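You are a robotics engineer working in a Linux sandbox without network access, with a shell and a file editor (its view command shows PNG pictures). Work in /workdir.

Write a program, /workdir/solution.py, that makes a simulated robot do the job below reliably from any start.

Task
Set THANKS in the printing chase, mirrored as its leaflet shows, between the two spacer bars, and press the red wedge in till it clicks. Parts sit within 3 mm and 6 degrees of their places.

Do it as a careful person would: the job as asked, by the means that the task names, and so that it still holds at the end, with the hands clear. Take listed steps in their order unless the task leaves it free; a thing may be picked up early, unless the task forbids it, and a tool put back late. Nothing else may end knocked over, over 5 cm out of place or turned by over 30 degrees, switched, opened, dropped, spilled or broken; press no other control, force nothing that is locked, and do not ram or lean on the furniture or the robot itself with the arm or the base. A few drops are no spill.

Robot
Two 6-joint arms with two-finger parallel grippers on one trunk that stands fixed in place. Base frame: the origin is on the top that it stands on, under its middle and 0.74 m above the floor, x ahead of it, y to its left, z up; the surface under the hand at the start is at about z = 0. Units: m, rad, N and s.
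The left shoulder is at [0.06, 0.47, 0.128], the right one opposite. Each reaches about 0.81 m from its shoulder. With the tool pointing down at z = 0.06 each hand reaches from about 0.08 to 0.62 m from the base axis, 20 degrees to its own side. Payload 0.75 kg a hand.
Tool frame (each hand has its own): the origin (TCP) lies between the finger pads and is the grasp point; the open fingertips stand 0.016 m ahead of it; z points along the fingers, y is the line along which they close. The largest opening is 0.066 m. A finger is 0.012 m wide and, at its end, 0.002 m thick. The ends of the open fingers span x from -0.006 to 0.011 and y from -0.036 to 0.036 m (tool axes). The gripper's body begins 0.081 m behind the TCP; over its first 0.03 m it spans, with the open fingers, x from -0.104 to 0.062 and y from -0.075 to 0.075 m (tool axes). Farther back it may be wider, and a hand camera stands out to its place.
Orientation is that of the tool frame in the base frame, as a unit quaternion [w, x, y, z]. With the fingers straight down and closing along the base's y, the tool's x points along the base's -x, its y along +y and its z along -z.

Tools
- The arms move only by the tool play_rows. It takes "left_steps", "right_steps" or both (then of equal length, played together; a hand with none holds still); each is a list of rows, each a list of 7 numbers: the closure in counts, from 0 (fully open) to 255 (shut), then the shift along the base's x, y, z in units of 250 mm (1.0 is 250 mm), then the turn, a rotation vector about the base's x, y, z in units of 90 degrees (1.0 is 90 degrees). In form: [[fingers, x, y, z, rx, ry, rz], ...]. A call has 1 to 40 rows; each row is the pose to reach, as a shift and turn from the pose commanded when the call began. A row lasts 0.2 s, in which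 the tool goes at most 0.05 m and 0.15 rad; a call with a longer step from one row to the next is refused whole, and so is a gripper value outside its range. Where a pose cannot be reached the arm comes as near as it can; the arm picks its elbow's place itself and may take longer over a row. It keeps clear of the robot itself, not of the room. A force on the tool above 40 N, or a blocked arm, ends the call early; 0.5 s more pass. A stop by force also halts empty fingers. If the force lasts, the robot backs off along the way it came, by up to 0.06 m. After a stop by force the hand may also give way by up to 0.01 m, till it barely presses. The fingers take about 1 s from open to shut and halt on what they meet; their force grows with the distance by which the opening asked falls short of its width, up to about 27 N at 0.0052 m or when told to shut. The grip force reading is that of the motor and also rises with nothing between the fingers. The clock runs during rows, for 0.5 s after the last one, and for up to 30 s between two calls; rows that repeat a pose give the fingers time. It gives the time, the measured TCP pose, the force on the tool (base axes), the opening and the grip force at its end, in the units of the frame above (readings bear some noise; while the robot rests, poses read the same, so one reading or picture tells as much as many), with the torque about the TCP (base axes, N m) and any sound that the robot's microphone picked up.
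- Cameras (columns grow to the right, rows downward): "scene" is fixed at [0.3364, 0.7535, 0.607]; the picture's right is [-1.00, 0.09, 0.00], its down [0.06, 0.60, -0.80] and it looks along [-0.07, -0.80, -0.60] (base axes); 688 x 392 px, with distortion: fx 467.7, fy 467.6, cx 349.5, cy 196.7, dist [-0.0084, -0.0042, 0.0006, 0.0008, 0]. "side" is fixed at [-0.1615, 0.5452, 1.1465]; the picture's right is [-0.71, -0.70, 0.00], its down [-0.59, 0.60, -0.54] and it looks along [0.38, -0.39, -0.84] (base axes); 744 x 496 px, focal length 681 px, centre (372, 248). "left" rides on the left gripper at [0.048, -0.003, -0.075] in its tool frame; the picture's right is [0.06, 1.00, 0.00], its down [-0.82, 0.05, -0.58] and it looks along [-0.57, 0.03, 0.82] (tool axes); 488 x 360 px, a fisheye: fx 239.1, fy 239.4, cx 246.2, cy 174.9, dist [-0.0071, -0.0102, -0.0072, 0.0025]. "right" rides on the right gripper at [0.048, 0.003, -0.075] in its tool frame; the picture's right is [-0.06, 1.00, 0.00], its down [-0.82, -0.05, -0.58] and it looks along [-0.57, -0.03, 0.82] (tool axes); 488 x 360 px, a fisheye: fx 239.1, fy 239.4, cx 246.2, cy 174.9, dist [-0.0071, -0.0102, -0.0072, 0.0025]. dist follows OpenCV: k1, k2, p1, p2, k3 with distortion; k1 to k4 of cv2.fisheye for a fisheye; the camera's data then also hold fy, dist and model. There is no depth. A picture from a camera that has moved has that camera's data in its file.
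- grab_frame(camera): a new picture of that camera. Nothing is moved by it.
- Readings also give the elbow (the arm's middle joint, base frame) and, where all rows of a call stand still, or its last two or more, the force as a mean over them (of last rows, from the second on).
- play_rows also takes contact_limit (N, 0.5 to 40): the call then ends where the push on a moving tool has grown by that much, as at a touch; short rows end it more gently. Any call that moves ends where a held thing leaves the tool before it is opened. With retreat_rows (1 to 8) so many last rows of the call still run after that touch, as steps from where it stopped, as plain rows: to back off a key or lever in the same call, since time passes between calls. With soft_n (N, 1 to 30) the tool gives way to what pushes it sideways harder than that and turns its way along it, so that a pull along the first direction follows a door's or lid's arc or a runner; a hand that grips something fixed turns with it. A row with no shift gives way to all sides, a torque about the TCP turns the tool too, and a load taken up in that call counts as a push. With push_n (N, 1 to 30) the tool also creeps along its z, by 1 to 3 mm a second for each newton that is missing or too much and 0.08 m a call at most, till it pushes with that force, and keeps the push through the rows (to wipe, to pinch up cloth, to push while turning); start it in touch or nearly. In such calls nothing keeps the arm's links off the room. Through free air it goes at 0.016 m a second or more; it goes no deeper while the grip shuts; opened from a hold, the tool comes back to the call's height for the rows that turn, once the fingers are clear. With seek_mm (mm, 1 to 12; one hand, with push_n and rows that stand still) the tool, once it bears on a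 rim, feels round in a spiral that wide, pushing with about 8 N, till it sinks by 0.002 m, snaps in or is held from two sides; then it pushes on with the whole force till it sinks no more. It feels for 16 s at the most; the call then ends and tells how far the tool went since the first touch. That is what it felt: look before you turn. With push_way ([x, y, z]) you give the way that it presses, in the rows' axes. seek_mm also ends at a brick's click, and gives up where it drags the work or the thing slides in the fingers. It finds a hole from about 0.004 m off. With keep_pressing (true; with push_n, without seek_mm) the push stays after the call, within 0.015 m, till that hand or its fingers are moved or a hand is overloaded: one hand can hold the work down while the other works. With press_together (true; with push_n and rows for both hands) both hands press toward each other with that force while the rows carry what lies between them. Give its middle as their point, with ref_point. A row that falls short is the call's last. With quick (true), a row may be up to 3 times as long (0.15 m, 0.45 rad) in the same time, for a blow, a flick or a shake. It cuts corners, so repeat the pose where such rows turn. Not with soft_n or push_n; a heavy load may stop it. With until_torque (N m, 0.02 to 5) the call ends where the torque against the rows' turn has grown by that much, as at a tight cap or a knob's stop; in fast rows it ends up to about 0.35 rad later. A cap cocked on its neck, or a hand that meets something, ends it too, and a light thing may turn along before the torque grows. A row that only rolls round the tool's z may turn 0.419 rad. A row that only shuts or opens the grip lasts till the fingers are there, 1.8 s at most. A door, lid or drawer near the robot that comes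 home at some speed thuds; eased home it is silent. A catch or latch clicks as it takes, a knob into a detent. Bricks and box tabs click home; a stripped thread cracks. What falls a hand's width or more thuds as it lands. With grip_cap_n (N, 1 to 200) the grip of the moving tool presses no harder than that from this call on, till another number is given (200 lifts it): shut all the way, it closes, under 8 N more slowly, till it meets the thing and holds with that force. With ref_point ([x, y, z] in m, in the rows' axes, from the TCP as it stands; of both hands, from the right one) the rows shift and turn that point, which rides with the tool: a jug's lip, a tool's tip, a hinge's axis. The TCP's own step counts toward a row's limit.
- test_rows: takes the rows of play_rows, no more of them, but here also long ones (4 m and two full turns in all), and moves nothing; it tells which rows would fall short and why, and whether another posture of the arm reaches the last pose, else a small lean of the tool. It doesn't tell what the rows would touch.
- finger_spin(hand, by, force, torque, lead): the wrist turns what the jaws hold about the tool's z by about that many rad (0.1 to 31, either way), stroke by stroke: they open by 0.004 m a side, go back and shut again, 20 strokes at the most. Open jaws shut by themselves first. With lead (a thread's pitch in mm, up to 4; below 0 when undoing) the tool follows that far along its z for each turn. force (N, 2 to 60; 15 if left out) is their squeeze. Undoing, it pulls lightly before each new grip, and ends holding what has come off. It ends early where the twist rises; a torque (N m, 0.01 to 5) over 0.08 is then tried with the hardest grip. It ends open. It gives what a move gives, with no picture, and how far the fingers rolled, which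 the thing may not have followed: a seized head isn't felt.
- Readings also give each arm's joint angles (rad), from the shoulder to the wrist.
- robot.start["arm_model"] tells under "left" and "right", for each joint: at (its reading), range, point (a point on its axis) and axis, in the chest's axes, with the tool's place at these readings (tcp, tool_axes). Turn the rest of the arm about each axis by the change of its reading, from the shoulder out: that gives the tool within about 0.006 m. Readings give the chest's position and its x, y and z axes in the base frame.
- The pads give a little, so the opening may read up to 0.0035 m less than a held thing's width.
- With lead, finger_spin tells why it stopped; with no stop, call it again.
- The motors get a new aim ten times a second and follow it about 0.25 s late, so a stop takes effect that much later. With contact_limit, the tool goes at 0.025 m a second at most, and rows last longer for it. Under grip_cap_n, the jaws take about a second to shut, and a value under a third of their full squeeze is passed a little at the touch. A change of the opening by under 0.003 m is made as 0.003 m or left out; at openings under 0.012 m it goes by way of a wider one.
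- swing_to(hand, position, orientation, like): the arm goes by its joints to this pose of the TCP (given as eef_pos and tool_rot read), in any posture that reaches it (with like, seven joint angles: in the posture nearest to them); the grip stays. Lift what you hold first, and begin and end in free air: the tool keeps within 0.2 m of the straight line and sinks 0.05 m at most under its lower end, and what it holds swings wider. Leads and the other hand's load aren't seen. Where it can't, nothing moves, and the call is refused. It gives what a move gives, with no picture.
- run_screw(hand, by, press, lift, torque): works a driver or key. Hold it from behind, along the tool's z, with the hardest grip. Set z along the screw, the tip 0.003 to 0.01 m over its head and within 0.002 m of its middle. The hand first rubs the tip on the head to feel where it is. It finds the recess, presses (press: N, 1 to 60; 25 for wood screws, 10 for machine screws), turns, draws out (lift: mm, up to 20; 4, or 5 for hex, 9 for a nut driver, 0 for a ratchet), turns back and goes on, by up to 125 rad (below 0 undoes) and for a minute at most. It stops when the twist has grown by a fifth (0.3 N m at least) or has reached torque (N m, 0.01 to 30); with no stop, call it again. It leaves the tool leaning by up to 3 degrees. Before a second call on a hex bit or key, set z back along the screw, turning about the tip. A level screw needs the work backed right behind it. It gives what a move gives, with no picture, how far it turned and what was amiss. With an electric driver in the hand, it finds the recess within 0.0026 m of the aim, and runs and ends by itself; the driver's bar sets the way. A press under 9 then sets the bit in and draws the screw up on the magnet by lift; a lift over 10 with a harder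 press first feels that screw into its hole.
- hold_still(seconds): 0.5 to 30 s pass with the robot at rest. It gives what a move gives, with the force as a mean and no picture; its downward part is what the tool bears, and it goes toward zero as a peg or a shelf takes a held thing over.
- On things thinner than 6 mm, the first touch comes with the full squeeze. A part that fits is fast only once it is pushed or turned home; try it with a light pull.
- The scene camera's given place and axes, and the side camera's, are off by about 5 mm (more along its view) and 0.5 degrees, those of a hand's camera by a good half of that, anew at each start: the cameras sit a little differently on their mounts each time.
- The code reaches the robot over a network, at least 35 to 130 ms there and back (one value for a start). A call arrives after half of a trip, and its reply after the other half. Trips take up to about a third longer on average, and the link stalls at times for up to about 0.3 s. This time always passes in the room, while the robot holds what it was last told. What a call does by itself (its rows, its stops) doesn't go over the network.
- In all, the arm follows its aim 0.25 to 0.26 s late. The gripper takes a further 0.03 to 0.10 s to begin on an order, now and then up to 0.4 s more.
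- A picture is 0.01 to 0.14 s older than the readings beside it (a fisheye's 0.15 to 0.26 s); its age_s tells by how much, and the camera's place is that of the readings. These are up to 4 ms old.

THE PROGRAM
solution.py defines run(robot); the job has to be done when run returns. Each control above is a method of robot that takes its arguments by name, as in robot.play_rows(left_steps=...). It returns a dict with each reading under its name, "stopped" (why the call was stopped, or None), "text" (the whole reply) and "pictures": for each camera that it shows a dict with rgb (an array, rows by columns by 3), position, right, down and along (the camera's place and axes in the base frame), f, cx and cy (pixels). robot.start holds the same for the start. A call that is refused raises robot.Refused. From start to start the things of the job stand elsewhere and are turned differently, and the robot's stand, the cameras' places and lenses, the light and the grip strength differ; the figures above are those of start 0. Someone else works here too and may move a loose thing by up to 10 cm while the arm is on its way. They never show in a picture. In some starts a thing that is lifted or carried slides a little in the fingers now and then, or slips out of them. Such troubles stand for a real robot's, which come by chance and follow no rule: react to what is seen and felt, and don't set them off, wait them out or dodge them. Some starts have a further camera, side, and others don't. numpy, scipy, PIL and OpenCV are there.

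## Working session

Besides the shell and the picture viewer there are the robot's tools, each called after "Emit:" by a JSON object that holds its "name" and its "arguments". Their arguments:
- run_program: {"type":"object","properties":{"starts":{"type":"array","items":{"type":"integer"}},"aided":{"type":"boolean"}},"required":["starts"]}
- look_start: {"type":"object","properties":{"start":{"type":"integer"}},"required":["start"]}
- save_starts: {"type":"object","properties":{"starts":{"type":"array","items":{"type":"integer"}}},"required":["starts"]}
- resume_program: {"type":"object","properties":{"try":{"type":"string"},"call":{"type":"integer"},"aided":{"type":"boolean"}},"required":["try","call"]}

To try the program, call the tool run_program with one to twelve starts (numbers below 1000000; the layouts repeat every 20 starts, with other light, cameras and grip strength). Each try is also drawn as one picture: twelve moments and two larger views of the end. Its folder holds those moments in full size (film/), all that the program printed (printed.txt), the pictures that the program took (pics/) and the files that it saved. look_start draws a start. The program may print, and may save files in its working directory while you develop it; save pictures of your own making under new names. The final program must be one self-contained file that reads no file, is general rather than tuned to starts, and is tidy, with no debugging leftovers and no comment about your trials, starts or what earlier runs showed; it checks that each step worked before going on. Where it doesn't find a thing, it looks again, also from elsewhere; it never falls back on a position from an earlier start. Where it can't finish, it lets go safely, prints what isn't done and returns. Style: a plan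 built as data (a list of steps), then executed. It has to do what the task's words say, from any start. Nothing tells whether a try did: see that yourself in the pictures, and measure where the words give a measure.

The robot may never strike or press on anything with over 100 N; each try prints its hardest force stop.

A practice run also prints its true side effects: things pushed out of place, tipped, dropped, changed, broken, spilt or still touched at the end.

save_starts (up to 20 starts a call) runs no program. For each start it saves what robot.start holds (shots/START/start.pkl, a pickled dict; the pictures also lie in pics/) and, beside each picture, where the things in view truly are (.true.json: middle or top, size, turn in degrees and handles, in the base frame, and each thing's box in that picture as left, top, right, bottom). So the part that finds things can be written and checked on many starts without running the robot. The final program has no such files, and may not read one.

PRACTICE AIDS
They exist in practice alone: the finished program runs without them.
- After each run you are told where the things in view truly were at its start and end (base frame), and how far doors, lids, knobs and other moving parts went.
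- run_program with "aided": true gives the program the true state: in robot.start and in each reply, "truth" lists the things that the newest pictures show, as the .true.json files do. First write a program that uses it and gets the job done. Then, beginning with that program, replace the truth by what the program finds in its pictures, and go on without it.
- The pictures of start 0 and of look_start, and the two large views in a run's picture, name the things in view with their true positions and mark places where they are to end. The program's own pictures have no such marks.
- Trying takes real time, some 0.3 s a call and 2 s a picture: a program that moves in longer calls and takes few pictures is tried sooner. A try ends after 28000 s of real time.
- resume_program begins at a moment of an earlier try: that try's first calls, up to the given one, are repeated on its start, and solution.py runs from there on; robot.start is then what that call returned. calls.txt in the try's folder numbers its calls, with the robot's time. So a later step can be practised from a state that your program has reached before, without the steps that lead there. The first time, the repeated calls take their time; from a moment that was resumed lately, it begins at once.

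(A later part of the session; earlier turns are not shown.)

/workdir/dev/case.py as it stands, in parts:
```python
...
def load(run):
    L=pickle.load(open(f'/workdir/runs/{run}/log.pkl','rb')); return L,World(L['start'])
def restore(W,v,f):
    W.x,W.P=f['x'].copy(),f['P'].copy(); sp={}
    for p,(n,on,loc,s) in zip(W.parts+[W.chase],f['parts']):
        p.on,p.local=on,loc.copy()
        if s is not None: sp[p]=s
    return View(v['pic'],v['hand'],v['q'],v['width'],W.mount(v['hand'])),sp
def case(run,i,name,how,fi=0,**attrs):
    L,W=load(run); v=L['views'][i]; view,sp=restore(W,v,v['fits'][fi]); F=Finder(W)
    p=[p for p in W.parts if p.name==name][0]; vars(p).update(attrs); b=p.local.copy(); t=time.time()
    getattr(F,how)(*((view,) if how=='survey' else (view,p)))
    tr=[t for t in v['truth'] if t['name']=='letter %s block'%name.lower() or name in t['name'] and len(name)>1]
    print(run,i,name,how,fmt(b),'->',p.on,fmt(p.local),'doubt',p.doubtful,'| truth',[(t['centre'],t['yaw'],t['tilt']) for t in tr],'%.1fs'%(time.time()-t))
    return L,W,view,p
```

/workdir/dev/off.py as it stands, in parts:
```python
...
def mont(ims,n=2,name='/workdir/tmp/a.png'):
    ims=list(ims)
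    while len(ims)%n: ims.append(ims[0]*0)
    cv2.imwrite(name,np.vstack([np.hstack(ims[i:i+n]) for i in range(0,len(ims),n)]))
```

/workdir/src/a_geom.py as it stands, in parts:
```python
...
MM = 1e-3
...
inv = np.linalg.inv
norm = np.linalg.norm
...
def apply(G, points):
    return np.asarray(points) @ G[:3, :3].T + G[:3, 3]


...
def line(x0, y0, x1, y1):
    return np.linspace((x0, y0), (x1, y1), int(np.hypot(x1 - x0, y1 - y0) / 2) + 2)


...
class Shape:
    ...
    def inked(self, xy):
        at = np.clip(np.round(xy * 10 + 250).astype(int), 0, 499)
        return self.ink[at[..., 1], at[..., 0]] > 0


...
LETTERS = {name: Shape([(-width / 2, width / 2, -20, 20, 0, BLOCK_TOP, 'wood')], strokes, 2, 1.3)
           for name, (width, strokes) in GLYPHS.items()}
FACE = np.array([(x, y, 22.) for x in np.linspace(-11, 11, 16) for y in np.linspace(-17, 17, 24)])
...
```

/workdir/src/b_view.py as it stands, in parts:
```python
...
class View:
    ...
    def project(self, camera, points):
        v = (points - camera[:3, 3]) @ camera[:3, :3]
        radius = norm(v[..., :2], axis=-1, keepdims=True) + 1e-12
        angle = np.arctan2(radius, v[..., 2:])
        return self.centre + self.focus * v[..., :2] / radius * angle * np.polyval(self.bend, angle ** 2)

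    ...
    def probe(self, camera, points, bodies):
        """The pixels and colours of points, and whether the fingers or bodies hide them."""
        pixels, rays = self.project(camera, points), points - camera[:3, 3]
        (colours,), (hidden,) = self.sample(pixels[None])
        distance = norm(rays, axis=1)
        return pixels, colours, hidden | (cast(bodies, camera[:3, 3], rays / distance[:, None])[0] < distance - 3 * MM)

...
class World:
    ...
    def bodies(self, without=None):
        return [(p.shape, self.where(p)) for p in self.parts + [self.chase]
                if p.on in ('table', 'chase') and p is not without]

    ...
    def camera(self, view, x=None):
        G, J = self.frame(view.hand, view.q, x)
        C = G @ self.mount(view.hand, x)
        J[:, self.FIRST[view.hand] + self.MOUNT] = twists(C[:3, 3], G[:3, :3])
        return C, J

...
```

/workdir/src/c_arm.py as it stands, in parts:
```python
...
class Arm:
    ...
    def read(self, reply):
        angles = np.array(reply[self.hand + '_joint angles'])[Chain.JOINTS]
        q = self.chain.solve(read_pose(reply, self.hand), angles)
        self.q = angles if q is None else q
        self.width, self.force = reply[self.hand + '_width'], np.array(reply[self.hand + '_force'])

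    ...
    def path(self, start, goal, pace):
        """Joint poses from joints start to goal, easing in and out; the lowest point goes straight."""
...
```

```bash
cd /workdir && sed -n 1,300p src/d_job.py
```

```text
# ---------------------------------------------------------------- choosing grips

SYMMETRIC = ('H', 'N', 'S', 'bar', 'wedge')
HANDLE = np.array([(0, 0, 29), (22, 7, 5)]) * MM  # middle and half size of what is gripped of the wedge
Grip = collections.namedtuple('Grip', 'cost arm local size opening')


def first(pair):
    return pair[0]


def clearance(points, bodies):
    """The least distance of points from bodies; below zero inside one."""
    least = 1.
    for shape, G in bodies:
        beyond = np.abs(apply(inv(G), points)[:, None] - shape.middles) - shape.halves
        least = min(least, (norm(np.maximum(beyond, 0), axis=2) + np.minimum(beyond.max(2), 0)).min())
    return least


@functools.cache
def finger_points(opening):
    return np.array([(x, side * (opening / 2 / MM + out), 16 - up)
                     for up in (0, 4, 8, 13, 19, 26, 36) for x in np.linspace(-1.3 - .36 * up, 8.8 + .2 * up, 4)
                     for out in (0, 2 + .44 * up) for side in (1, -1)]) * MM


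def crowding(G, opening, bodies):
    """A cost for how near the hand at G comes to the table, to bodies and to the leaning leaflet."""
    fingers, body = apply(G, finger_points(opening)), apply(G, HAND_BODY)
    room = min(clearance(fingers, bodies), fingers[:, 2].min() - FLOOR)
    leaflet = (body[:, 0] - .47 - .55 * body[:, 2]).max()
    return (3 * max(0, 2.5 * MM - room) + .2 * max(0, leaflet) + max(0, 40 * MM - body[:, 2].min())
            + max(0, 30 * MM - clearance(body, bodies))) / MM


def holds(part):
    """Ways to grip a part: a cost, the tool's pose in the part's axes and the width gripped."""
    middle, half = HANDLE if part.name == 'wedge' else (part.shape.middles[0], part.shape.halves[0])
    spots = {'bar': [(36, 6.5), (45, 6.5), (0, 6.5), (-36, 6.5)],  # along the fingers' width, and depth
             'wedge': [(0, 6)]}.get(part.name, [(0, 7.5), (4, 7.5), (-4, 7.5), (0, 4.5)])
    for axis, sign, lean in itertools.product(range(3), (1, -1), np.arange(-180, 180, 15) * DEG):
        closing = sign * np.eye(3)[axis]
        way = rot(closing * lean) @ ((1, 0, 0) if axis == 2 else (0, 0, -1))
        across = np.cross(closing, way)
        surface = middle - way * (half / (np.abs(way) + 1e-9)).min()
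        for k, (offset, depth) in enumerate(spots):
            tips = surface + (depth * way + offset * across * ((1, 0, 0) if part.name == 'bar' else 1)) * MM
            if 2 * half[axis] < OPEN - 12 * MM:
                cost = .4 * k + (axis != 1) + 6 * (depth < 5)
                yield cost, pose(tips, np.c_[across, closing, way]) @ pose(-TIP), 2 * half[axis]


def tilts(shape, held):
    """The tool's tilts that let a part, held so, come to rest; the more upright, the less the cost."""
    for lean in np.arange(-50, 36, 5) * DEG:
        up = (pointing(0, 0, 0, 0, (0, lean, 0)) @ held)[2, :3]
        slant = np.arccos(min(1, np.abs(up).max()))
        if slant < (4 if shape is BAR else 16) * DEG:
            yield 25 * (1 - round(up[2])) + slant / (8 * DEG) + abs(lean), (0, lean, 0)


# ---------------------------------------------------------------- finding things

# How far a part may be from where it is thought to be: shifts, then turns.
RESTING = np.array([6 * MM, 6 * MM, 2 * MM, .3 * DEG, .3 * DEG, 10 * DEG])
FALLEN = np.repeat([10 * MM, 12 * DEG], 3)
FALLEN_BAR = FALLEN * (1, 1, 1, .1, 1, 1)
SEATED = np.array([1.5 * MM, 1.5 * MM, .3 * MM, .2 * DEG, .2 * DEG, 2 * DEG])
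HELD = np.array([2 * MM, 1.5 * MM, 1.2 * MM, .7 * DEG, .7 * DEG, 1 * DEG])
HELD_BAR = np.array([1.5 * MM, 1.5 * MM, 1 * MM, .7 * DEG, 3 * DEG, 1 * DEG])
SLID = np.array([6 * MM, 1.5 * MM, 5 * MM, .7 * DEG, 10 * DEG, 1 * DEG])
FIXED = np.full(6, 1e-6)
COMPASS = [rot((0, 0, k * np.pi / 4))[0] for k in range(8)]


def in_axes(spread, turn):
    """A spread given along outer axes, along those of a part that is turned so."""
    return np.sqrt(spread.reshape(2, 3) ** 2 @ turn[:3, :3] ** 2).ravel()


def plausible(shape, G, camera, bodies):
    """Whether a shape could lie at G, short of the leaflet and near enough to the camera to be judged."""
    (x, y, z), bottom = apply(G, shape.centre), apply(G, shape.corners)[:, 2].min()
    return (x < .49 and norm((x, y) - camera[:2, 3]) < .22 and -8 * MM < bottom < 42 * MM
            and clearance([(x, y, z)], bodies) > 3 * MM)


def rolled(G):
    """The poses of a bar at G on each of its four faces."""
    return [spun(BAR, G, (k * np.pi / 2, 0, 0)) for k in range(4)]


class Finder:
    """Reads the places of the chase and the parts from pictures."""

    def __init__(self, world):
        self.world, self.chase = world, world.chase

    def spot_chase(self, view):
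        world, camera = self.world, self.world.camera(view)[0]
        yaws = np.round(world.x[world.PLACE[2]] / (5 * DEG) + np.arange(-4, 5)) * 5 * DEG
        hits = [view.search(camera, CHASE, z, (.33, .33, .33), yaws, cell=2 * MM)[0] for z in (.005, .02, .035)]
        was, self.chase.on = self.chase.on, 'chase'
        if self.chase in world.observe(view, {self.chase: FIXED}, reaches=WIDE, seed=max(hits, key=first)[1], fingers=True):
            return True
        self.chase.on = was
        return False

    def sightings(self, view, name, ground):
        """Where a letter or a bar seems to stand on a ground with this pose, as (merit, pose)."""
        camera = inv(ground) @ self.world.camera(view)[0]
        if name == 'bar':
            hits = view.search(camera, BAR, BAR.high[2], (1, 0, -1), np.arange(-90, 90, 4) * DEG, 2)
            return [(score - .6, ground @ G) for score, G in hits]
        yaws = np.arange(-180, 0 if name in SYMMETRIC else 180, 10) * DEG
        hits = view.search(camera, LETTERS[name], GLYPH_TOP * MM, WOOD_TINT, yaws)
        return [(score - .68, ground @ G) for score, G in hits]

    def survey(self, view):
        """Find the loose parts in a picture."""
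        world, camera = self.world, self.world.camera(view)[0]
        hits = [(*hit, name) for name in (*LETTERS, 'bar') for hit in self.sightings(view, name, flat(z=FLOOR))]
        before, spreads = {p: (p.on, p.local) for p in world.parts}, {}
        for merit, G, name in sorted(hits, key=first, reverse=True):
            free = [p for p in world.parts if p.name == name and p.on in ('table', None) and p not in spreads]
            taken = [(p.shape, world.where(p)) for p in world.parts if p in spreads or p.on == 'chase']
            if merit > 0 and free and plausible(free[0].shape, G, camera, taken):
                part = min(free, key=lambda p: norm(p.local[:2, 3] - G[:2, 3]) if p.on else 15 * MM)
                part.on, part.local, spreads[part] = 'table', G, in_axes(RESTING, G)
        seen = world.observe(view, spreads, reaches=(10, 6, 4, 3))
        for part in world.parts:
            if part not in seen:
                part.on, part.local = before[part]
        for part in world.parts:
            if part.doubtful and (part.on is None or part in seen) or part.on is None and part.name == 'wedge':
                self.rummage(view, part)

    def rummage(self, view, part):
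        """Look for a part that may lie in any way, by its colour and where it was last."""
        shape, camera, known = part.shape, self.world.camera(view)[0], np.zeros_like(view.hidden)
        for other in self.world.parts:
            if other is not part and other.on in ('table', 'chase') and other.shape.hues == shape.hues:
                known |= cv2.dilate(view.silhouette(camera, other.shape, self.world.where(other)), None)
        covers = [view.cover(camera, shape, lie, patch) for patch in view.patches(shape, known) for lie in lies(shape)]
        seeds = [G for score, G in sorted(covers, key=first, reverse=True)[:6] if score > (.5 if part.doubtful else .7)]
        grounds = [flat(z=z * MM) for z in (BED, RIM, BED + GLYPH_TOP) if part.name != 'wedge']
        if part.name in LETTERS:
            seeds += [spun(shape, G, np.pi * G[2, :3]) for G in seeds]
            grounds += [pose((*part.local[:2, 3], RIM * MM), rot(axis * 25 * DEG)) for axis in COMPASS]
        if part.doubtful:
            hits = [(merit, G) for ground in grounds for merit, G in self.sightings(view, part.name, ground)
                    if merit > -.2 and plausible(shape, G, camera, self.world.bodies(part))]
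            seeds += [part.local] + [G for _, G in sorted(hits, key=first, reverse=True)[:5]]
        self.measure(view, part, seeds)

    def measure(self, view, part, seeds):
        """Fit a loose part from the best of these poses; gives whether the picture confirms it."""
        world, camera, before, options = self.world, self.world.camera(view)[0], (part.on, part.local), []
        others, fallen = world.bodies(part), FALLEN_BAR if part.name == 'bar' else FALLEN

        def attempt(G, spread, handicap=0):
            part.on, part.local = 'table', G
            fit = world.fit(view, {part: spread}, reaches=WIDE)
            quality, G = fit.quality.get(part, 0), fit.poses[part]
            points = len(fit.matches[part][0]) if quality > GOOD_FIT else 0
            if points > 30 and plausible(part.shape, G, camera, others):
                plainly_aslant = part.name in LETTERS and np.abs(G[2, :3]).max() < np.cos(15 * DEG)
                options.append((quality - 15 / points - handicap / (4 if plainly_aslant else 1), G, spread))
            return G

        for G in seeds:
            if part.doubtful and part.name != 'wedge':
                G = attempt(G, fallen, .12)
            G = rested(part.shape, G, world.floor_under(G))
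            attempt(G, in_axes(RESTING, G))
            if part.doubtful and part.name == 'wedge':
                attempt(G, fallen, .25)
        if not options:
            part.on, part.local = before
            return False
        _, part.local, spread = max(options, key=first)
        world.observe(view, {part: spread})
        if part.name == 'bar':  # its faces look alike; the grip will tell which is up
            part.local = max(rolled(part.local), key=lambda G: G[2, 2])
        part.doubtful = spread is fallen or part.local[2, 2] < .9
        return True

    def confirm(self, view, part):
        """Measure a loose part where it is thought to be, unless it shows better elsewhere."""
        seeds = rolled(part.local)[:2] if part.name == 'bar' else [part.local]
        if part.name in LETTERS:
            ground = flat(z=self.world.floor_under(part.local))
            seeds += [G for merit, G in self.sightings(view, part.name, ground) if merit > 0]
        return self.measure(view, part, seeds)

    def trace_slide(self, view, part):
        """Take up a new pose of a held part if the picture clearly speaks for it."""
        world, before = self.world, part.local
        best = world.fit(view, {part: in_axes(HELD, before)}).quality.get(part, 0) + .15, before
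        for x, z, pitch in ((0, 0, 0), (0, 4, 0), (5, 2, 0), (-5, 2, 0), (0, 2, 12), (0, 2, -12)):
            if best[0] < .8:
                part.local = pose(PINCH + np.array([x, 0, z]) * MM, rot((0, pitch * DEG, 0))) @ pose(-PINCH) @ before
                fit = world.fit(view, {part: in_axes(SLID, before)}, reaches=WIDE)
                best = max(best, (fit.quality.get(part, 0), fit.poses[part]), key=first)
        part.local = best[1] if best[0] > GOOD_FIT else before

    def watch(self, arm):
        """Measure the chase, what is in it and what the hand holds; gives what was seen."""
        view, spreads = arm.look(), {self.chase: FIXED}
        for part in self.world.parts:
            if part.on == 'chase':
                part.local, spreads[part] = rested(part.shape, part.local, BED * MM), SEATED
        if arm.held:
            if arm.held.name in LETTERS:
                self.trace_slide(view, arm.held)
            spreads[arm.held] = in_axes(HELD_BAR if arm.held.name == 'bar' else HELD, arm.held.local)
        return self.world.observe(view, spreads)


# ---------------------------------------------------------------- the job

class Job:
    def __init__(self, robot):
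        self.world = World(robot.start)
        self.arms = {hand: Arm(robot, self.world, hand) for hand in ('left', 'right')}
        self.chase, self.finder = self.world.chase, Finder(self.world)

    def use(self, arm):
        for other in self.arms.values():
            if other is not arm:
                other.park()
        return arm

    def holder(self):
        return next((arm for arm in self.arms.values() if arm.held), None)

    def locked(self):
        return any(arm.clicked for arm in self.arms.values())

    def filled(self, place):
        return any(part.place == place for part in self.world.parts)

    def lies_at(self, part, place):
        """Whether a part lies at place in the chase, but for the slack that the wedge takes up."""
        G = inv(self.world.where(self.chase)) @ self.world.where(part)
        x, y, z = G[:3, 3] / MM - (*place, BED)
        folds = 2 if part.name in SYMMETRIC else 1
        turn = wrap(folds * (yaw_of(G) + np.pi / 2)) / folds
        level = z < 3 and G[2, 2] > .99
        return level and abs(turn) < 8 * DEG and (-3 if self.locked() else -10) < x < 3 and -7 < y < 4

    # -- looking

    def find_chase(self, arm):
        middle = arm.side * self.world.x[self.world.PLACE[1]]
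        for x, y in ((.33, .04), (.33, .1), (.33, -.02), (.25, 0)):
            arm.travel(pointing(x, arm.side * max(0, middle + y), .13, 0), .1)
            view = arm.look()
            self.world.observe(view, {}, reaches=(16, *WIDE), fingers=True)
            if self.finder.spot_chase(view):
                return
        raise Setback('the chase was not found')

    def hover(self, x, y, z):
        """Bring the nearer hand, open, over a spot; its camera faces the trunk if the spot is close to that."""
        arm = self.use(self.arms['left' if y > 0 else 'right'])
        yaw = -arm.side * (170 if x < .17 else 90) * DEG
        arm.travel(pointing(np.clip(x, .22, .37), arm.side * max(.03, abs(y)), z, yaw))
        arm.grip(OPEN)
        return arm

    def locate(self, name):
        """The loose part of this name that is to be taken next, looked for where need be."""
        parts, middle = [p for p in self.world.parts if p.name == name and not p.place], self.world.x[self.world.PLACE[1]]
        parts = [p for p in parts if p.doubtful] or parts
        spots = [(x, y + middle, .15) for x, y in SPOTS]
        for x, y in (part.local[:2, 3] for part in parts if part.on is None and part.local[0, 3] > 0):
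            spots = [(x, y, .11), (x - .03, y + .05 * np.sign(y), .09),
                     *sorted(spots, key=lambda spot: np.hypot(spot[0] - x, spot[1] - y))]
        while not any(p.on == 'table' for p in parts):
            if not spots:
                parts[0].doubtful = True
                raise Setback(f'{name} was not found')
            self.finder.survey(self.hover(*spots.pop(0)).look())
        return min((p for p in parts if p.on == 'table'), key=lambda p: abs(p.local[1, 3] - middle))

    def refit(self, arm, part):
        """Measure a resting part again from close by."""
        view, before = arm.look(), part.local
        if not self.finder.confirm(view, part):
            part.lose(before, doubtful=bool(part.misses))
            part.misses[arm.hand] += 1
            self.finder.survey(view)
        if part.on is None or norm(gap(part.local, before) * np.repeat([1, .04], 3)) > 15 * MM:
            raise Setback(f'{part.name} is not where it was')

    # -- handling
```

```bash
cd /workdir && sed -n 300,600p src/d_job.py
```

```text
    # -- handling

    def slot_for(self, arm, part, held, place):
        """A pose in the chase at place to which this arm can bring a part held so, or None."""
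        chase, options = self.world.where(self.chase), []
        for yaw in (-90,) if part.name in LETTERS else (-90, 90):
            slot = flat(place[0] * MM, place[1] * MM, BED * MM, yaw * DEG)
            if held[2, 2] < -np.cos(12 * DEG) and abs(held[1, 1]) > .9 and not part.doubtful:
                q = arm.joints(shifted(chase @ slot @ inv(held), z=.04), margin=.12)
                options += [] if q is None else [(abs(q[5]), slot)]
        return min(options, key=first)[1] if options else None

    def choose_grip(self, part, place):
        G, bodies, options = part.local, self.world.bodies(), []
        for cost, local, size in holds(part):
            goal = G @ local
            if goal[2, 2] > -.6:
                continue
            tightness, opening = min((crowding(goal, size + spare, bodies) + .5 * k, size + spare)
                                     for k, spare in enumerate((12 * MM, 7 * MM)))
            aside = 5 + min(map(first, tilts(part.shape, inv(local))), default=99)
            for arm in self.arms.values():
                q = arm.joints(goal) if tightness < 40 else None
                if q is not None:
                    direct = self.slot_for(arm, part, inv(local), place) is not None
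                    total = cost + tightness + .3 * abs(q[5]) + 3 * (1 + goal[2, 2]) + aside * (not direct)
                    options.append(Grip(total + 2 * part.misses[arm.hand], arm, local, size, opening))
        for grip in sorted(options, key=first)[:40]:
            if self.use(grip.arm).reaches(G @ grip.local):
                return grip
        part.lose(G)
        raise Setback(f'{part.name} is out of reach')

    def pick(self, part, grip):
        arm = grip.arm
        arm.rise()
        arm.grip(OPEN)
        arm.travel(backed(part.local @ grip.local, .04))
        self.refit(arm, part)
        arm.grip(grip.opening)
        arm.settle(backed(part.local @ grip.local, 15 * MM), 1.5 * MM, 3, 8 * MM)
        self.refit(arm, part)
        goal = part.local @ grip.local
        arm.settle(backed(goal, 14 * MM), 1.2 * MM, 3)
        arm.settle(goal, .9 * MM, 4)
        if arm.miss(goal) < 3 * MM:
            arm.grip(0)
        if not -4.5 * MM < arm.width - grip.size < 2 * MM:
            arm.grip(grip.opening)
            part.lose(part.local)
            part.misses[arm.hand] += 1
            raise Setback(f'{part.name} was missed')
        if part.name == 'bar' and arm.width > 13.8 * MM:
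            part.local = rolled(part.local)[1]
        arm.held, arm.held_width = part, arm.width
        part.on, part.local = arm.hand, inv(arm.tool) @ part.local
        arm.rise()

    def release(self, arm, on, spare):
        part, arm.held = arm.held, None
        G = inv(self.world.frame(on)[0]) @ arm.tool @ part.local
        part.on, part.local = on, rested(part.shape, G, BED * MM if on == 'chase' else FLOOR)
        arm.grip(arm.width + spare)
        arm.rise(50 * MM)
        arm.grip(OPEN)

    def resting_places(self, arm):
        """Poses that rest the held part on the bare table where both hands reach, each with a cost."""
        part, others, middle = arm.held, self.world.bodies(), self.world.x[self.world.PLACE[1]]
        corners, rim = apply(part.local, part.shape.corners), apply(part.local, part.shape.points[::5])
        for (cost, tilt), yaw in itertools.product(tilts(part.shape, part.local), np.arange(4) * np.pi / 2):
            turned = pointing(0, 0, 0, yaw, tilt)
            heading = (turned @ part.local)[1, 0]
            cost += 2 * (1 + (heading if part.name in LETTERS else -abs(heading)))
            for (back, x), y in itertools.product(enumerate((.22, .205, .19)), np.arange(-.06, .07, .015)):
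                G = arm.at_height(shifted(turned, *((x, y) - apply(turned, corners).mean(0)[:2])), MM)
                extent = apply(G, corners)
                on_trays = min(np.abs(extent[:, 1] - middle).max() - .125, extent[:, 0].max() - .22)
                on_others = .02 - clearance(apply(G, rim), others)
                tried = sum(norm(spot - G[:2, 3]) < 10 * MM for spot in part.rests)
                yield (cost + back ** 2 + 15 * abs(y) + 300 * (max(0, on_trays) + max(0, on_others)) + tried
                       + crowding(G, arm.width + 8 * MM, others)), G

    def set_down(self, arm):
        """Set the held part down, as upright as may be, to be gripped anew."""
        part = arm.held
        G = next((G for _, G in sorted(self.resting_places(arm), key=first) if arm.reaches(G)), None)
        if G is None:
            raise Setback(f'there is no room to set {part.name} down')
        part.rests.append(G[:2, 3])
        arm.travel(shifted(G, z=CLEAR))
        self.finder.watch(arm)
        arm.settle(arm.at_height(G, MM), MM, 2, 8 * MM)
        self.release(arm, 'table', 8 * MM)
        part.doubtful = part.on is None or part.local[2, 2] < .9 or G[2, 2] > -.9

    def hand_over(self, arm):
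        """Pass a bar that is held on its side to the other hand, which grips it upright."""
        part, other = arm.held, next(other for other in self.arms.values() if other is not arm)
        tilt = (other.side * np.pi / 4, 0, 0)
        self.use(arm).travel(pointing(.27, 0, .1, np.pi, tilt))
        G = arm.tool @ part.local
        along = np.copysign(70 * MM, -apply(inv(G), arm.tool[:3, 3])[0]) + apply(inv(G), arm.tool[:3, 3])[0]
        goal = backed(pointing(*apply(G, BAR.centre + (along, 0, 0)), 0, tilt), -2 * MM)
        other.grip(35 * MM)
        other.travel(backed(goal, .05))
        other.settle(goal, MM, 3, 8 * MM)
        other.grip(0)
        if other.width < 10 * MM:
            raise Setback('the bar was missed in the air')
        arm.held, other.held, other.held_width = None, part, other.width
        part.on, part.local = other.hand, min(rolled(inv(other.tool) @ G), key=lambda held: held[2, 2])
        part.doubtful = True
        arm.grip(35 * MM)
        arm.move(backed(arm.tool, .05), 8 * MM)
        self.use(other)

    def fetch(self, name, place):
        """Get the part into a hand that can bring it to place; gives that arm and the slot."""
        for _ in range(8):
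            if not self.holder():
                part = self.locate(name)
                self.pick(part, self.choose_grip(part, place))
            if self.holder().held.name == 'bar' and abs(self.holder().held.local[1, 2]) > .7:
                self.hand_over(self.holder())
            arm = self.holder()
            slot = self.slot_for(arm, arm.held, arm.held.local, place) if arm.held.name == name else None
            if slot is not None:
                return arm, slot
            self.set_down(arm)
        raise Setback(f'{name} could not be taken the right way')

    def insert(self, arm, slot, way):
        """Lead the held part into the chase by these offsets from its slot."""
        part, world = arm.held, self.world
        # Bars and the wedge go in with the end under the camera first, as the other end shows better.
        mirror = -1 if part.name not in LETTERS and (slot @ inv(part.local))[1, 0] > 0 else 1

        def goal(x, y, z, tilt=0):
            step = np.array([x * MM, mirror * y * MM, z * MM, mirror * tilt * DEG, 0, 0])
            return world.where(self.chase) @ nudged(slot, step) @ inv(part.local)

        arm.travel(goal(*way[0][1:3], (CLEAR + .1 * part.shape.high[0]) / MM - BED))
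        if self.chase not in self.finder.watch(arm):
            world.unsettle_chase(50 * MM)
            self.find_chase(arm)
            raise Setback('the chase is not where it was')
        for kind, *offset in way:
            if kind == 'look':
                arm.settle(goal(*offset), 1.2 * MM, 3)
                self.finder.watch(arm)
                arm.settle(goal(*offset), 1.2 * MM, 3)
            else:
                arm.settle(goal(*offset), .8 * MM, 2, 3 * MM, touching=True)
                world.unsettle_chase(.5 * MM)
            stuck = arm.tool[2, 3] - goal(*offset)[2, 3] > 6 * MM
            if kind == 'enter':
                self.finder.watch(arm)
                stuck = apply(arm.tool @ part.local, part.shape.corners[::2])[:, 2].max() > (RIM - 1.2) * MM
            if stuck and not self.locked():
                part.doubtful = True
                raise Setback(f'{part.name} did not go in')

    # -- the steps

    def calibrate(self, hand):
        """Learn an arm's errors from pictures of its fingers and of the chase."""
        arm, world = self.use(self.arms[hand]), self.world
        self.find_chase(arm)
        x, y = world.x[world.PLACE[:2]]
        for dx, dy, z, yaw in ((0, .03, .09, -45), (0, .05, .08, -90), (0, .03, .09, -170),
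                               (0, .2, .12, -90), (-.12, .03, .07, -90), (0, .08, .05, -90)):
            arm.travel(pointing(max(.21, x + dx), arm.side * max(.02, arm.side * y + dy), z, arm.side * yaw * DEG))
            world.observe(arm.look(), {self.chase: FIXED}, reaches=WIDE, fingers=True)

    def look_over(self, spots):
        """Look at these spots, given as x, and y from the chase."""
        for x, y in spots:
            self.finder.survey(self.hover(x, y + self.world.x[self.world.PLACE[1]], .15).look())

    def set_part(self, name, place, way):
        part = None if self.holder() else self.locate(name)
        if part and not part.doubtful and self.lies_at(part, place):
            part.on, part.local, part.place = 'chase', inv(self.world.where(self.chase)) @ part.local, place
            return
        arm, slot = self.fetch(name, place)
        part = arm.held
        hemmed_in = any(p.place and p.place[0] == place[0] and p.place[1] < place[1] for p in self.world.parts)
        self.insert(arm, slot, BETWEEN if hemmed_in else way)
        part.place = place
        self.release(arm, 'chase', 5 * MM)
        if part not in self.finder.watch(arm) or not self.lies_at(part, place):
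            self.inspect([part])

    def inspect(self, parts=None):
        """See that parts lie at their places; while they are loose, the others are to be set again."""
        if self.holder():
            self.set_down(self.holder())
        parts, (x, y) = parts or [p for p in self.world.parts if p.place], self.world.x[self.world.PLACE[:2]]
        for dx, dy in ((0, -.04), (0, .1), (-.05, -.09)):
            seen = self.finder.watch(self.hover(x + dx, y + dy, .08))
            parts = [p for p in parts if p not in seen or not self.lies_at(p, p.place)]
            if not parts:
                return
        for part in () if self.locked() else parts:
            part.lose(self.world.where(part))
        raise Setback('not seen in place: ' + ', '.join(p.name for p in parts))

    def lock(self, place, way):
        if not self.locked():
            arm, slot = self.fetch('wedge', place)
            self.insert(arm, slot, way)
            for force in (25, 30):
                if not self.locked():
                    arm.press(force)
            if not self.locked():
                arm.held.doubtful = True
                raise Setback('the wedge did not click')
        for part in self.world.parts:
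            if part.place:
                part.local[0, 3] = part.place[0] * MM
        if self.holder():
            self.holder().held.place = place
            self.release(self.holder(), 'chase', 8 * MM)

    def withdraw(self):
        """Put down what is still held, if need be on whatever lies below, and take the hands away."""
        arm = self.holder()
        if arm:
            try:
                self.set_down(arm)
            except Setback:
                arm.send(arm.path(arm.q, arm.at_height(arm.tool, 0), 8 * MM), contact_limit=8)
                if arm.held:
                    self.release(arm, 'table', 8 * MM)
        for arm in self.arms.values():
            arm.park()


# ---------------------------------------------------------------- the plan

WORD = 'SKNAHT'  # from the robot's left to its right
SPOTS = [(.33, .2), (.33, .28), (.22, .1), (.22, -.02), (.35, -.2), (.35, -.28), (.22, -.12), (.2, .26),
         (.37, .12), (.37, -.1), (.2, -.26), (.13, .04), (.13, .2), (.13, -.12), (.33, .38), (.33, -.38)]


def letter_place(name):
    before = WORD[:WORD.index(name)]
    return FAR - 34, SIDE - sum(GLYPHS[other][0] for other in before) - GLYPHS[name][0] / 2


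# Ways into the chase: what is done at each offset (x, y, z in mm, tilt in degrees) from a part's place.
# A long part is dipped in by one end, slid against the frame and then laid level.
FAR_BAR = [('look', -5, 4.5, 12), ('push', -5, 4.5, 7.5, 4.5), ('push', -5, -4, 7.5, 4.5),
           ('enter', -5, -2.5, 2), ('push', 1, 0, 2)]
BESIDE = [('look', -8, -8, 11), ('push', -8, -8, 4), ('push', 1, 1.5, 4)]
LAST = [('look', -8, -8, 11), ('push', -4, 3, 11), ('enter', -4, 1.5, 3.5), ('push', 1, 0, 4)]
BETWEEN = [('look', -4, -6, 32), ('push', -4, -6, 20, -20), ('push', -4, 0, 20, -20), ('push', -4, 0, 30),
           ('push', -4, 3, 20, 20), ('push', -4, -2.5, 20, 20), ('look', -4, -1.3, 27), ('enter', -4, -1.3, 4),
           ('push', 1, 0, 4)]
NEAR_BAR = [('look', -12, 4.5, 11), ('push', -1, 4.5, 11), ('push', -7, 4.5, 11), ('push', -7, 4.5, 7.5, 4.5),
            ('push', -7, -4, 7.5, 4.5), ('enter', -7, -2.5, 3)]
LOCKING = [('look', -10, 4, 11), ('push', 6, 4, 11), ('push', 4, 4, 6.5, 7), ('push', 3, -5, 6.5, 7),
           ('enter', 1, -3, 0)]

Step = collections.namedtuple('Step', 'title action arguments')
PLAN = [
    Step('calibrate the left arm', Job.calibrate, ['left']),
    Step('look over the type', Job.look_over, [SPOTS[:3]]),
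    Step('calibrate the right arm', Job.calibrate, ['right']),
    Step('look over the spacers', Job.look_over, [SPOTS[3:6]]),
    Step('set the far bar', Job.set_part, ['bar', (FAR - 7, 0), FAR_BAR]),
    *[Step(f'set {name}', Job.set_part, [name, letter_place(name), LAST if name == WORD[-1] else BESIDE])
      for name in WORD],
    Step('set the near bar', Job.set_part, ['bar', (FAR - 61, 0), NEAR_BAR]),
    Step('check the loose forme', Job.inspect, []),
    Step('press the wedge in', Job.lock, [(FAR - 78, 0), LOCKING]),
    Step('check the locked forme', Job.inspect, []),
]
ATTEMPTS = 12  # setbacks that a step may have


def run(robot):
    job, todo, setbacks = Job(robot), list(PLAN), collections.Counter()
    faults = Setback, robot.Refused, ValueError, cv2.error
    while todo and setbacks[todo[0].title] < (1 if job.locked() and not job.holder() else ATTEMPTS):
        try:
            todo[0].action(job, *todo[0].arguments)
            todo.pop(0)
        except faults as setback:
            print(f'{todo[0].title}: {setback}')
            setbacks[todo[0].title] += 1
            todo = [step for step in PLAN if step in todo or step.action is Job.inspect and not job.locked()
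                    or step.action is Job.set_part and not job.filled(step.arguments[1])]
    for _ in range(3):
        try:
            job.withdraw()
            break
        except faults as setback:
            print(f'withdraw: {setback}')
    print('Not done: ' + '; '.join(step.title for step in todo) if todo else 'Done.')
```

```bash
cd /workdir && cat src/z_debug.py; cat dev/brief.sh; cat dev/ctx.sh; cat dev/sum.sh; cat dev/case.py; cat dev/t4.py
```

```text
# ======== debug harness
import pickle, traceback, time, os
np.set_printoptions(precision=2, suppress=True, linewidth=200)
_LOG = open('dbg.txt', 'w'); _CALLS = []; _VIEWS = []; _S = dict(n=0, truth=None)
def _p(*a): print(*a, file=_LOG, flush=True)
def _tr(*a):
    if a != _S.get('tr'): _p(*a)
    _S['tr'] = a
def _fmt(G): return '(%.1f %.1f %.1f y%.1f t%.1f)' % (*G[:3, 3] * 1e3, yaw_of(G) / DEG, np.arccos(min(1, abs(G[2, 2]))) / DEG)
def _wrap(cls, name, show):
    f = getattr(cls, name)
    def g(self, *a, **k):
        _p('>', name, show(self, *a, **k)); return f(self, *a, **k)
    g.__name__ = name; setattr(cls, name, g); return f, g
_follow = Arm.follow
def _follow2(self, path, *a):
    q0, s0 = self.q, self.aim
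    try: _follow(self, path, *a)
    finally:
        _CALLS.append(dict(h=self.hand, q0=q0, s0=s0, path=np.array(path), q1=self.q, s1=self.aim, held=bool(self.held)))
        e = gap(self.tool, self.world.frame(self.hand, path[-1])[0])
        _p('   c%d mv' % _S['n'], self.hand[0], len(path), _fmt(self.tool), 'err', e[:3] * 1e3, (e[3:] / DEG), 'F', self.force, 'w %.1f' % (self.width * 1e3), _held(self))
def _held(arm):
    if not arm.held or not _S['truth']: return ''
    p = arm.held; G = arm.tool @ p.local; c = apply(G, p.shape.centre + [0, 0, .001 * (p.name in LETTERS)])
    ts = [t for t in _S['truth'] if (('letter ' + p.name.lower()) if p.name in LETTERS else p.name) in t['name']]
    if not ts: return ''
    t = min(ts, key=lambda t: norm(t['centre'] - c))
    return 'HELD %s d %s tilt %s est %.0f' % (p.name, np.round((t['centre'] - c) * 1e3).astype(int), t.get('tilt'), np.arccos(min(1, G[2, 2])) / DEG)
Arm.follow = _follow2
_send = Arm.send
def _send2(self, aims, **o):
    try: _send(self, aims, **o)
    finally:
        if np.ptp(np.array(aims), axis=0).max() == 0: _p('   c%d still' % _S['n'], self.closure, o, 'w %.1f' % (self.width * 1e3), _fmt(self.tool), self.force)
Arm.send = _send2
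_sinit = Setback.__init__
def _sinit2(self, *a): _sinit(self, *a); _p('!! SETBACK', *a)
Setback.__init__ = _sinit2
_vinit = View.__init__
def _vinit2(self, picture, hand, q, width, mount):
    _vinit(self, picture, hand, q, width, mount); self.no = len(_VIEWS)
    _VIEWS.append(dict(pic=picture, hand=hand, q=q, width=width, call=_S['n'], truth=_S['truth']))
View.__init__ = _vinit2
_fit = World.fit
def _fit2(self, view, spreads, **k):
    _VIEWS[view.no].setdefault('fits', []).append(dict(x=self.x.copy(), P=self.P.copy(), k=k, parts=[(p.name, p.on, p.local.copy(), spreads.get(p)) for p in self.parts + [self.chase]]))
    f = _fit(self, view, spreads, **k); out = []
    for p, q in f.quality.items():
        out.append('%s %.2f/%d' % (p.name if p else 'fing', q, len(f.matches[p][0])) + (' ' + (_fmt(f.poses[p]) if p is not self.chase else str(f.x[48:] * [1e3, 1e3, 1 / DEG])) if p else ''))
        if p and p.on == view.hand: out[-1] += ' =' + _fmt(inv(self.frame('chase', None, f.x)[0]) @ self.frame(p.on, view.q, f.x)[0] @ f.poses[p])
    _p('   c%d v%d' % (_S['n'], view.no), ' | '.join(out))
    im = cv2.resize(view.image[:, :, ::-1].clip(0, 255).astype(np.uint8), None, fx=2, fy=2, interpolation=cv2.INTER_CUBIC); C = self.camera(view, f.x)[0]
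    for p, (loc, found, n, w) in f.matches.items():
        G = self.frame(p.on, view.q, f.x)[0] @ f.poses[p] if p else self.frame(view.hand, view.q, f.x)[0]
        uv = view.project(C, apply(G, loc)); r = ((uv - found) * n).sum(1)
        for u, rr, ww in zip(uv, r, w): cv2.circle(im, tuple(np.round((u + .5) * 2 - .5).astype(int).tolist()), 1, (0, 255, 0) if abs(rr) < 1 and ww > 0 else (255, 0, 255), -1)
    cv2.imwrite('v%03d.jpg' % view.no, im)
    return f
World.fit = _fit2
for _n, _s in dict(pick=lambda s, p, g: (p.name, _fmt(p.local), g.arm.hand, _fmt(g.local), round(float(g.opening), 3), round(float(g.cost), 1)), set_down=lambda s, a: '', insert=lambda s, a, *r, **k: (a.held.name, a.hand),
                   inspect=lambda s, *a: [p.name for p in a[0]] if a else '', release=lambda s, a, *r, **k: _fmt(inv(s.world.where(s.chase)) @ a.tool @ a.held.local), locate=lambda s, n, *r, **k: n).items():
    _wrap(Job, _n, _s)
_run = run
class _Robot:
    def __init__(s, r): s.r = r; s.start = r.start; s.Refused = r.Refused
    def __getattr__(s, n):
        def f(**k):
            r = getattr(s.r, n)(**k); _S['n'] += 1
            ex = {k: v for k, v in r.items() if not (k.startswith(('left_', 'right_', 'chest', 'every row')) or 'allow a turn' in k or k in ('stopped', 'text', 'time_s', 'truth', 'pictures'))}
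            if n not in ('grab_frame', 'test_rows') and (ex or r['stopped']): _p('   !! c%d' % _S['n'], n, r['stopped'], str(ex)[:300])
            if r.get('truth'):
                _S['truth'] = r['truth']
                ch = [t for t in r['truth'] if 'chase' in t['name']]
                if ch: _tr('      truth', ' '.join('%s(%d %d %d y%d t%d)' % (t['name'].replace('letter ', '')[:3], *np.round((np.array(t['centre']) - ch[0]['centre']) * 1e3 + [0, 0, 10]), t['yaw'], t['tilt']) for t in r['truth']
                                        if any(w in t['name'] for w in ('letter', 'bar', 'wedge')) and abs(t['centre'][0] - ch[0]['centre'][0]) < .07 and abs(t['centre'][1] - ch[0]['centre'][1]) < .1), 'chase', ch[0]['centre'], ch[0]['yaw'])
            return r
        return f
_STATES = []; _RESUME = None
def _save(job, label):
    w = job.world
    _STATES.append(dict(call=_S['n'], label=label, x=w.x.copy(), P=w.P.copy(), last_q=dict(w.last_q), parts=[{k: v for k, v in vars(p).items() if k != 'shape'} for p in w.parts + [w.chase]],
                        arms=[dict(closure=a.closure, aim=a.aim, q=a.q, width=a.width, held_width=a.held_width, clicked=a.clicked, held=w.parts.index(a.held) if a.held else None) for a in job.arms.values()]))
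def _stepper(f):
    def g(job, *a):
        ks = [k for k, s in enumerate(_FULL) if s.action.__name__ == f.__name__ and tuple(s.arguments) == a]
        if ks:
            k = ks[-1] if job.locked() else ks[0]; _save(job, k); _p('>> step', k, _FULL[k].title, 'call', _S['n'])
        return f(job, *a)
    g.__name__ = f.__name__
    return g
for _name in ('calibrate', 'look_over', 'set_part', 'inspect', 'lock'): setattr(Job, _name, _stepper(getattr(Job, _name)))
PLAN[:] = [s._replace(action=getattr(Job, s.action.__name__)) for s in PLAN]; _FULL = list(PLAN)
_jinit = Job.__init__
def _jinit2(self, robot):
    if not _RESUME: return _jinit(self, robot)
    start, st = _RESUME; robot.start = start; _jinit(self, robot); w = self.world; _S['n'] = st['call']
    w.x, w.P, w.last_q = st['x'], st['P'], st['last_q']
    for p, d in zip(w.parts + [w.chase], st['parts']): vars(p).update(d)
    for a, d in zip(self.arms.values(), st['arms']): vars(a).update(d); a.held = None if d['held'] is None else w.parts[d['held']]
    del PLAN[:st['label']]
    for p in w.parts:
        if p.on == 'chase' and not p.place: p.place = min((s.arguments[1] for s in _FULL if s.action.__name__ == 'set_part' and s.arguments[0] == p.name), key=lambda pl: abs(pl[0] * MM - p.local[0, 3]))
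Job.__init__ = _jinit2
def run(robot):
    robot = _Robot(robot)
    try: _run(robot)
    except Exception: traceback.print_exc(file=_LOG); print(traceback.format_exc()[-600:])
    finally:
        _LOG.flush(); pickle.dump(dict(states=_STATES, calls=_CALLS, views=_VIEWS, start={k: v for k, v in robot.start.items()}), open('log.pkl', 'wb'))

# ---- fault injection
_DROP = 0; _REDO = None
_rng = None
_send3 = Arm.send
def _send4(self, aims, **o):
    global _rng
    if _rng is None: _rng = np.random.default_rng(int(abs(self.robot.start['left_eef_pos'][0] * 1e4 + self.robot.start['right_eef_pos'][1] * 1e6)) + _S.get('seed', 0))
    if self.held and not o and len(aims) > 5 and _S.get('drops', 0) < 4 and _rng.random() < _DROP * min(1, len(aims) / 16) and not self.clicked:
        _S['drops'] = _S.get('drops', 0) + 1
        k = int(_rng.integers(1, len(aims) - 2)); aims = aims[:k + 3]; rows = self.rows(aims)
        for r in rows[self.hand + '_steps'][k:]: r[0] = int(255 * (1 - min(1, (self.width + .008) / OPEN)))
        _p('!! SETBACK-INJECT drop', self.held.name)
        self.read(self.robot.play_rows(**rows)); self.aim = aims[-1]
        return _send3(self, [self.aim] * 2)
    return _send3(self, aims, **o)
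Arm.send = _send4
_insp = Job.inspect
def _insp2(self, *a):
    global _REDO
    if _REDO and not a:
        p = [p for p in self.world.parts if p.name == _REDO][0]; _REDO = None
        p.lose(self.world.where(p)); p.on = 'table'; p.doubtful = True
        self.pick(p, self.choose_grip(p, letter_place(p.name)))
        raise Setback('INJECT redo ' + p.name)
    return _insp(self, *a)
_insp2.__name__ = 'inspect'
Job.inspect = _insp2
PLAN[:] = [s._replace(action=getattr(Job, s.action.__name__)) for s in PLAN]; _FULL = list(PLAN)
#!/bin/bash
# brief.sh RUN [from-regex] [n]
grep -E 'SETBACK|^>> step|^> (pick|set_down|release|inspect)' /workdir/runs/$1/dbg.txt | cut -c1-140 | awk -v r="${2:-.}" '$0~r{f=1} f' | head -${3:-40}
#!/bin/bash
# ctx.sh RUN regex before after [nth]
awk '/truth/{if($0==last)next; last=$0; if(!ENVIRON["ALL"]){gsub(/[a-z] b\([^)]*\) /,"")}; sub(/ *truth/,"   T:")} {print}' /workdir/runs/$1/dbg.txt | sed -e 's/  */ /g' -e 's/\[ /[/g' | if [ -z "$ALL" ]; then sed -E 's/[SKNAHT] [01]\.[0-9]+\/[0-9]+ \([^)]*\) \| //g'; else cat; fi | if [ -n "$NOT" ]; then grep -v "$NOT"; else cat; fi > /tmp/ctx.txt
n=$(grep -n -E "$2" /tmp/ctx.txt | sed -n "${5:-1}p" | cut -d: -f1); a=$((n-$3)); [ $a -lt 1 ] && a=1
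sed -n "${a},$((n+$4))p" /tmp/ctx.txt | cut -c1-${W:-200}
#!/bin/bash
# sum.sh RUN... : setbacks, picks and slides of runs
for r in "$@"; do echo "== $r"; grep -E 'SETBACK|^> set_down|Traceback|Error|!! c' /workdir/runs/$r/dbg.txt | cut -c1-130 | uniq -c | head -${N:-24}; grep '   truth' /workdir/runs/$r/dbg.txt | tail -1 | cut -c12-300; done
exec(open('/workdir/dev/off.py').read())
def load(run):
    L=pickle.load(open(f'/workdir/runs/{run}/log.pkl','rb')); return L,World(L['start'])
def restore(W,v,f):
    W.x,W.P=f['x'].copy(),f['P'].copy(); sp={}
    for p,(n,on,loc,s) in zip(W.parts+[W.chase],f['parts']):
        p.on,p.local=on,loc.copy()
        if s is not None: sp[p]=s
    return View(v['pic'],v['hand'],v['q'],v['width'],W.mount(v['hand'])),sp
def case(run,i,name,how,fi=0,**attrs):
    L,W=load(run); v=L['views'][i]; view,sp=restore(W,v,v['fits'][fi]); F=Finder(W)
    p=[p for p in W.parts if p.name==name][0]; vars(p).update(attrs); b=p.local.copy(); t=time.time()
    getattr(F,how)(*((view,) if how=='survey' else (view,p)))
    tr=[t for t in v['truth'] if t['name']=='letter %s block'%name.lower() or name in t['name'] and len(name)>1]
    print(run,i,name,how,fmt(b),'->',p.on,fmt(p.local),'doubt',p.doubtful,'| truth',[(t['centre'],t['yaw'],t['tilt']) for t in tr],'%.1fs'%(time.time()-t))
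    return L,W,view,p
exec(open('/workdir/dev/case.py').read())
ims=[]
for run,i in (('028_start1',43),('028_start1',44),('028_start1',45),('032_start14',57),('032_start14',58),('032_start14',59)):
    L,W=load(run); v=L['views'][i]; view,sp=restore(W,v,v['fits'][-1]); p=[p for p in W.parts if p.name=='A'][0]
    C=W.camera(view)[0]; G=p.local; eye=apply(inv(G),C[:3,3])-FACE.mean(0)*MM
    print(run,i,'glyph dir',G[:3,2],'cos %.2f'%(eye[2]/norm(eye)),view.reads_right(C,p.shape,G,W.bodies()))
    u=view.project(C,apply(G,p.shape.centre)).astype(int); im=np.pad(view.image[:,:,::-1].clip(0,255).astype(np.uint8),((70,70),(70,70),(0,0)))[u[1]:u[1]+140,u[0]:u[0]+140]
    im=cv2.resize(im,None,fx=3,fy=3,interpolation=cv2.INTER_CUBIC); t=view.project(C,apply(G,[(0,0,.023),(0,0,.03)]))
    t=((t-u+70)*3).astype(int); cv2.line(im,tuple(t[0].tolist()),tuple(t[1].tolist()),(0,255,0),2); ims.append(im)
mont(ims,3)
```

```bash
cd /workdir && cat dev/off.py | head -40; ls runs | tr '\n' ' '; cat > dev/t5.py <<'EOF'
exec(open('/workdir/dev/case.py').read())
import glob
cases=[]
for d in sorted(glob.glob('/workdir/runs/0[23]*')):
    run=d.split('/')[-1]
    if int(run[:3])<24 or not os.path.exists(d+'/log.pkl'): continue
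    try: L,W=load(run)
    except Exception as e: print(run,e); continue
    for i,v in enumerate(L['views']):
        if not v.get('fits') or not v['truth']: continue
        f=v['fits'][-1]
        for (n,on,loc,s) in f['parts']:
            if n in LETTERS and on=='table' and abs(loc[2,2])<.3 and s is not None:
                tr=[t for t in v['truth'] if t['name']=='letter %s block'%n.lower()]
                if tr and 70<tr[0]['tilt']<110: cases.append((run,i,n))
print(cases); pickle.dump(cases,open('/workdir/tmp/side.pkl','wb'))
EOF
python dev/t5.py
```

```text
import sys,pickle,time
exec(''.join(open('/workdir/src/%s.py'%n).read() for n in ('a_geom','b_view','c_arm','d_job')))
np.set_printoptions(precision=3,suppress=True,linewidth=170)
def fmt(G): return '(%.1f %.1f %.1f y%.1f t%.1f)' % (*G[:3, 3] * 1e3, yaw_of(G) / DEG, np.arccos(np.clip(G[2, 2],-1,1)) / DEG)
def drawfit(W,view,f,sc=2):
    im=cv2.resize(view.image[:,:,::-1].clip(0,255).astype(np.uint8),None,fx=sc,fy=sc,interpolation=cv2.INTER_CUBIC); C=W.camera(view,f.x)[0]
    for p,(loc,found,n,w) in f.matches.items():
        G=W.frame(p.on,view.q,f.x)[0]@f.poses[p] if p else W.frame(view.hand,view.q,f.x)[0]
        uv=view.project(C,apply(G,loc)); r=((uv-found)*n).sum(1)
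        for u,rr,ww in zip(uv,r,w): cv2.circle(im,tuple(np.round((u+.5)*sc-.5).astype(int).tolist()),1,(0,255,0) if abs(rr)<1 and ww>0 else (0,0,255),-1)
    return im
def mont(ims,n=2,name='/workdir/tmp/a.png'):
    ims=list(ims)
    while len(ims)%n: ims.append(ims[0]*0)
    cv2.imwrite(name,np.vstack([np.hstack(ims[i:i+n]) for i in range(0,len(ims),n)]))
002_start8 003_start0 004_start10 004_start5 005_start10 006_start10 007_start10 007_start8 008_start19 009_start19 010_start19 011_start19 012_start19 013_start19 014_start19 015_start0 015_start1 015_start19 015_start3 016_start19 016_start3 017_start19 018_start19 018_start8 019_start0 019_start1 019_start2 019_start4 019_start5 019_start6 019_start7 019_start9 020_start2 021_start5 022_start5 023_start5 024_start5 025_start5 026_start5 027_start5 028_start1 028_start2 028_start5 028_start6 028_start7 028_start8 029_start1 029_start10 029_start11 029_start12 029_start13 029_start14 029_start15 029_start16 029_start2 029_start3 030_start14 031_start0 031_start14 031_start17 031_start18 031_start19 031_start4 031_start6 031_start9 032_start0 032_start14 032_start17 032_start18 032_start19 032_start4 Traceback (most recent call last):
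  File "/workdir/dev/t5.py", line 6, in <module>
    if int(run[:3])<24 or not os.path.exists(d+'/log.pkl'): continue
                              ^^
NameError: name 'os' is not defined. Did you forget to import 'os'?
```

```bash
cd /workdir && sed -i 's/^import glob/import glob,os/' dev/t5.py && python dev/t5.py
```

```text
[('028_start1', 43, 'A'), ('028_start1', 44, 'A'), ('028_start1', 45, 'A'), ('028_start1', 51, 'A'), ('028_start1', 52, 'A'), ('028_start8', 70, 'H'), ('028_start8', 71, 'H'), ('028_start8', 72, 'H'), ('028_start8', 78, 'H'), ('028_start8', 79, 'H'), ('032_start14', 56, 'A'), ('032_start14', 57, 'A'), ('032_start14', 58, 'A'), ('032_start14', 59, 'A'), ('032_start14', 65, 'A'), ('032_start18', 40, 'K'), ('032_start18', 41, 'K'), ('032_start18', 42, 'K'), ('032_start18', 43, 'K'), ('032_start19', 86, 'T'), ('032_start19', 87, 'T')]
```

```bash
cd /workdir && cat > dev/t6.py <<'EOF'
exec(open('/workdir/dev/case.py').read())
ims=[]
def inkiness(view,C,shape,G,bodies,zs):
    out=[]
    for z in zs:
        P=FACE.copy(); P[:,2]=z; P=P[shape.inked(P[:,:2])|shape.inked(-P[:,:2])]
        _,col,hid=view.probe(C,apply(G,P*MM),bodies)
        out.append(((col@(1,-2,1))/(col.sum(1)+60)*~hid).mean()*100)
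    return out
for run,i,n in pickle.load(open('/workdir/tmp/side.pkl','rb')):
    L,W=load(run); v=L['views'][i]; view,sp=restore(W,v,v['fits'][-1]); p=[p for p in W.parts if p.name==n][0]
    C=W.camera(view)[0]; G=p.local; eye=apply(inv(G),C[:3,3])-FACE.mean(0)*MM
    k=inkiness(view,C,p.shape,G,W.bodies(),(22.5,-1.5))
    print(run,i,n,'cos %.2f'%(eye[2]/norm(eye)),np.round(k,2))
    u=view.project(C,apply(G,p.shape.centre)).astype(int); im=np.pad(view.image[:,:,::-1].clip(0,255).astype(np.uint8),((70,70),(70,70),(0,0)))[u[1]+10:u[1]+130,u[0]+10:u[0]+130]
    im=cv2.resize(im,None,fx=2,fy=2,interpolation=cv2.INTER_CUBIC); t=view.project(C,apply(G,[(0,0,.023),(0,0,.03)]))
    t=((t-u+60)*2).astype(int); cv2.line(im,tuple(t[0].tolist()),tuple(t[1].tolist()),(0,255,0),2); cv2.putText(im,'%d %.1f %.1f'%(i,*k),(4,16),0,.55,(0,255,255),2); ims.append(im)
mont(ims,7)
EOF
python dev/t6.py
```

```text
028_start1 43 A cos -0.35 [0.07 5.05]
028_start1 44 A cos 0.06 [2.15 0.48]
028_start1 45 A cos -0.19 [0.23 2.53]
028_start1 51 A cos 0.18 [3.77 0.  ]
028_start1 52 A cos 0.03 [4.64 0.04]
028_start8 70 H cos 0.24 [-0.13  0.  ]
028_start8 71 H cos 0.16 [-0.04  0.  ]
028_start8 72 H cos 0.07 [-0.02  0.84]
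028_start8 78 H cos 0.23 [4.06 0.  ]
028_start8 79 H cos 0.08 [5.14 0.02]
032_start14 56 A cos -0.19 [ 0.   -0.28]
032_start14 57 A cos -0.32 [0.01 4.47]
032_start14 58 A cos 0.13 [0.62 0.16]
032_start14 59 A cos 0.01 [-0.67  0.6 ]
032_start14 65 A cos 0.87 [3.1 0. ]
032_start18 40 K cos -0.03 [-0.4   1.42]
032_start18 41 K cos -0.45 [0.   0.48]
032_start18 42 K cos 0.21 [2.78 0.01]
032_start18 43 K cos 0.07 [4.93 0.02]
032_start19 86 T cos 0.21 [3.39 0.  ]
032_start19 87 T cos 0.07 [4.17 0.01]
```

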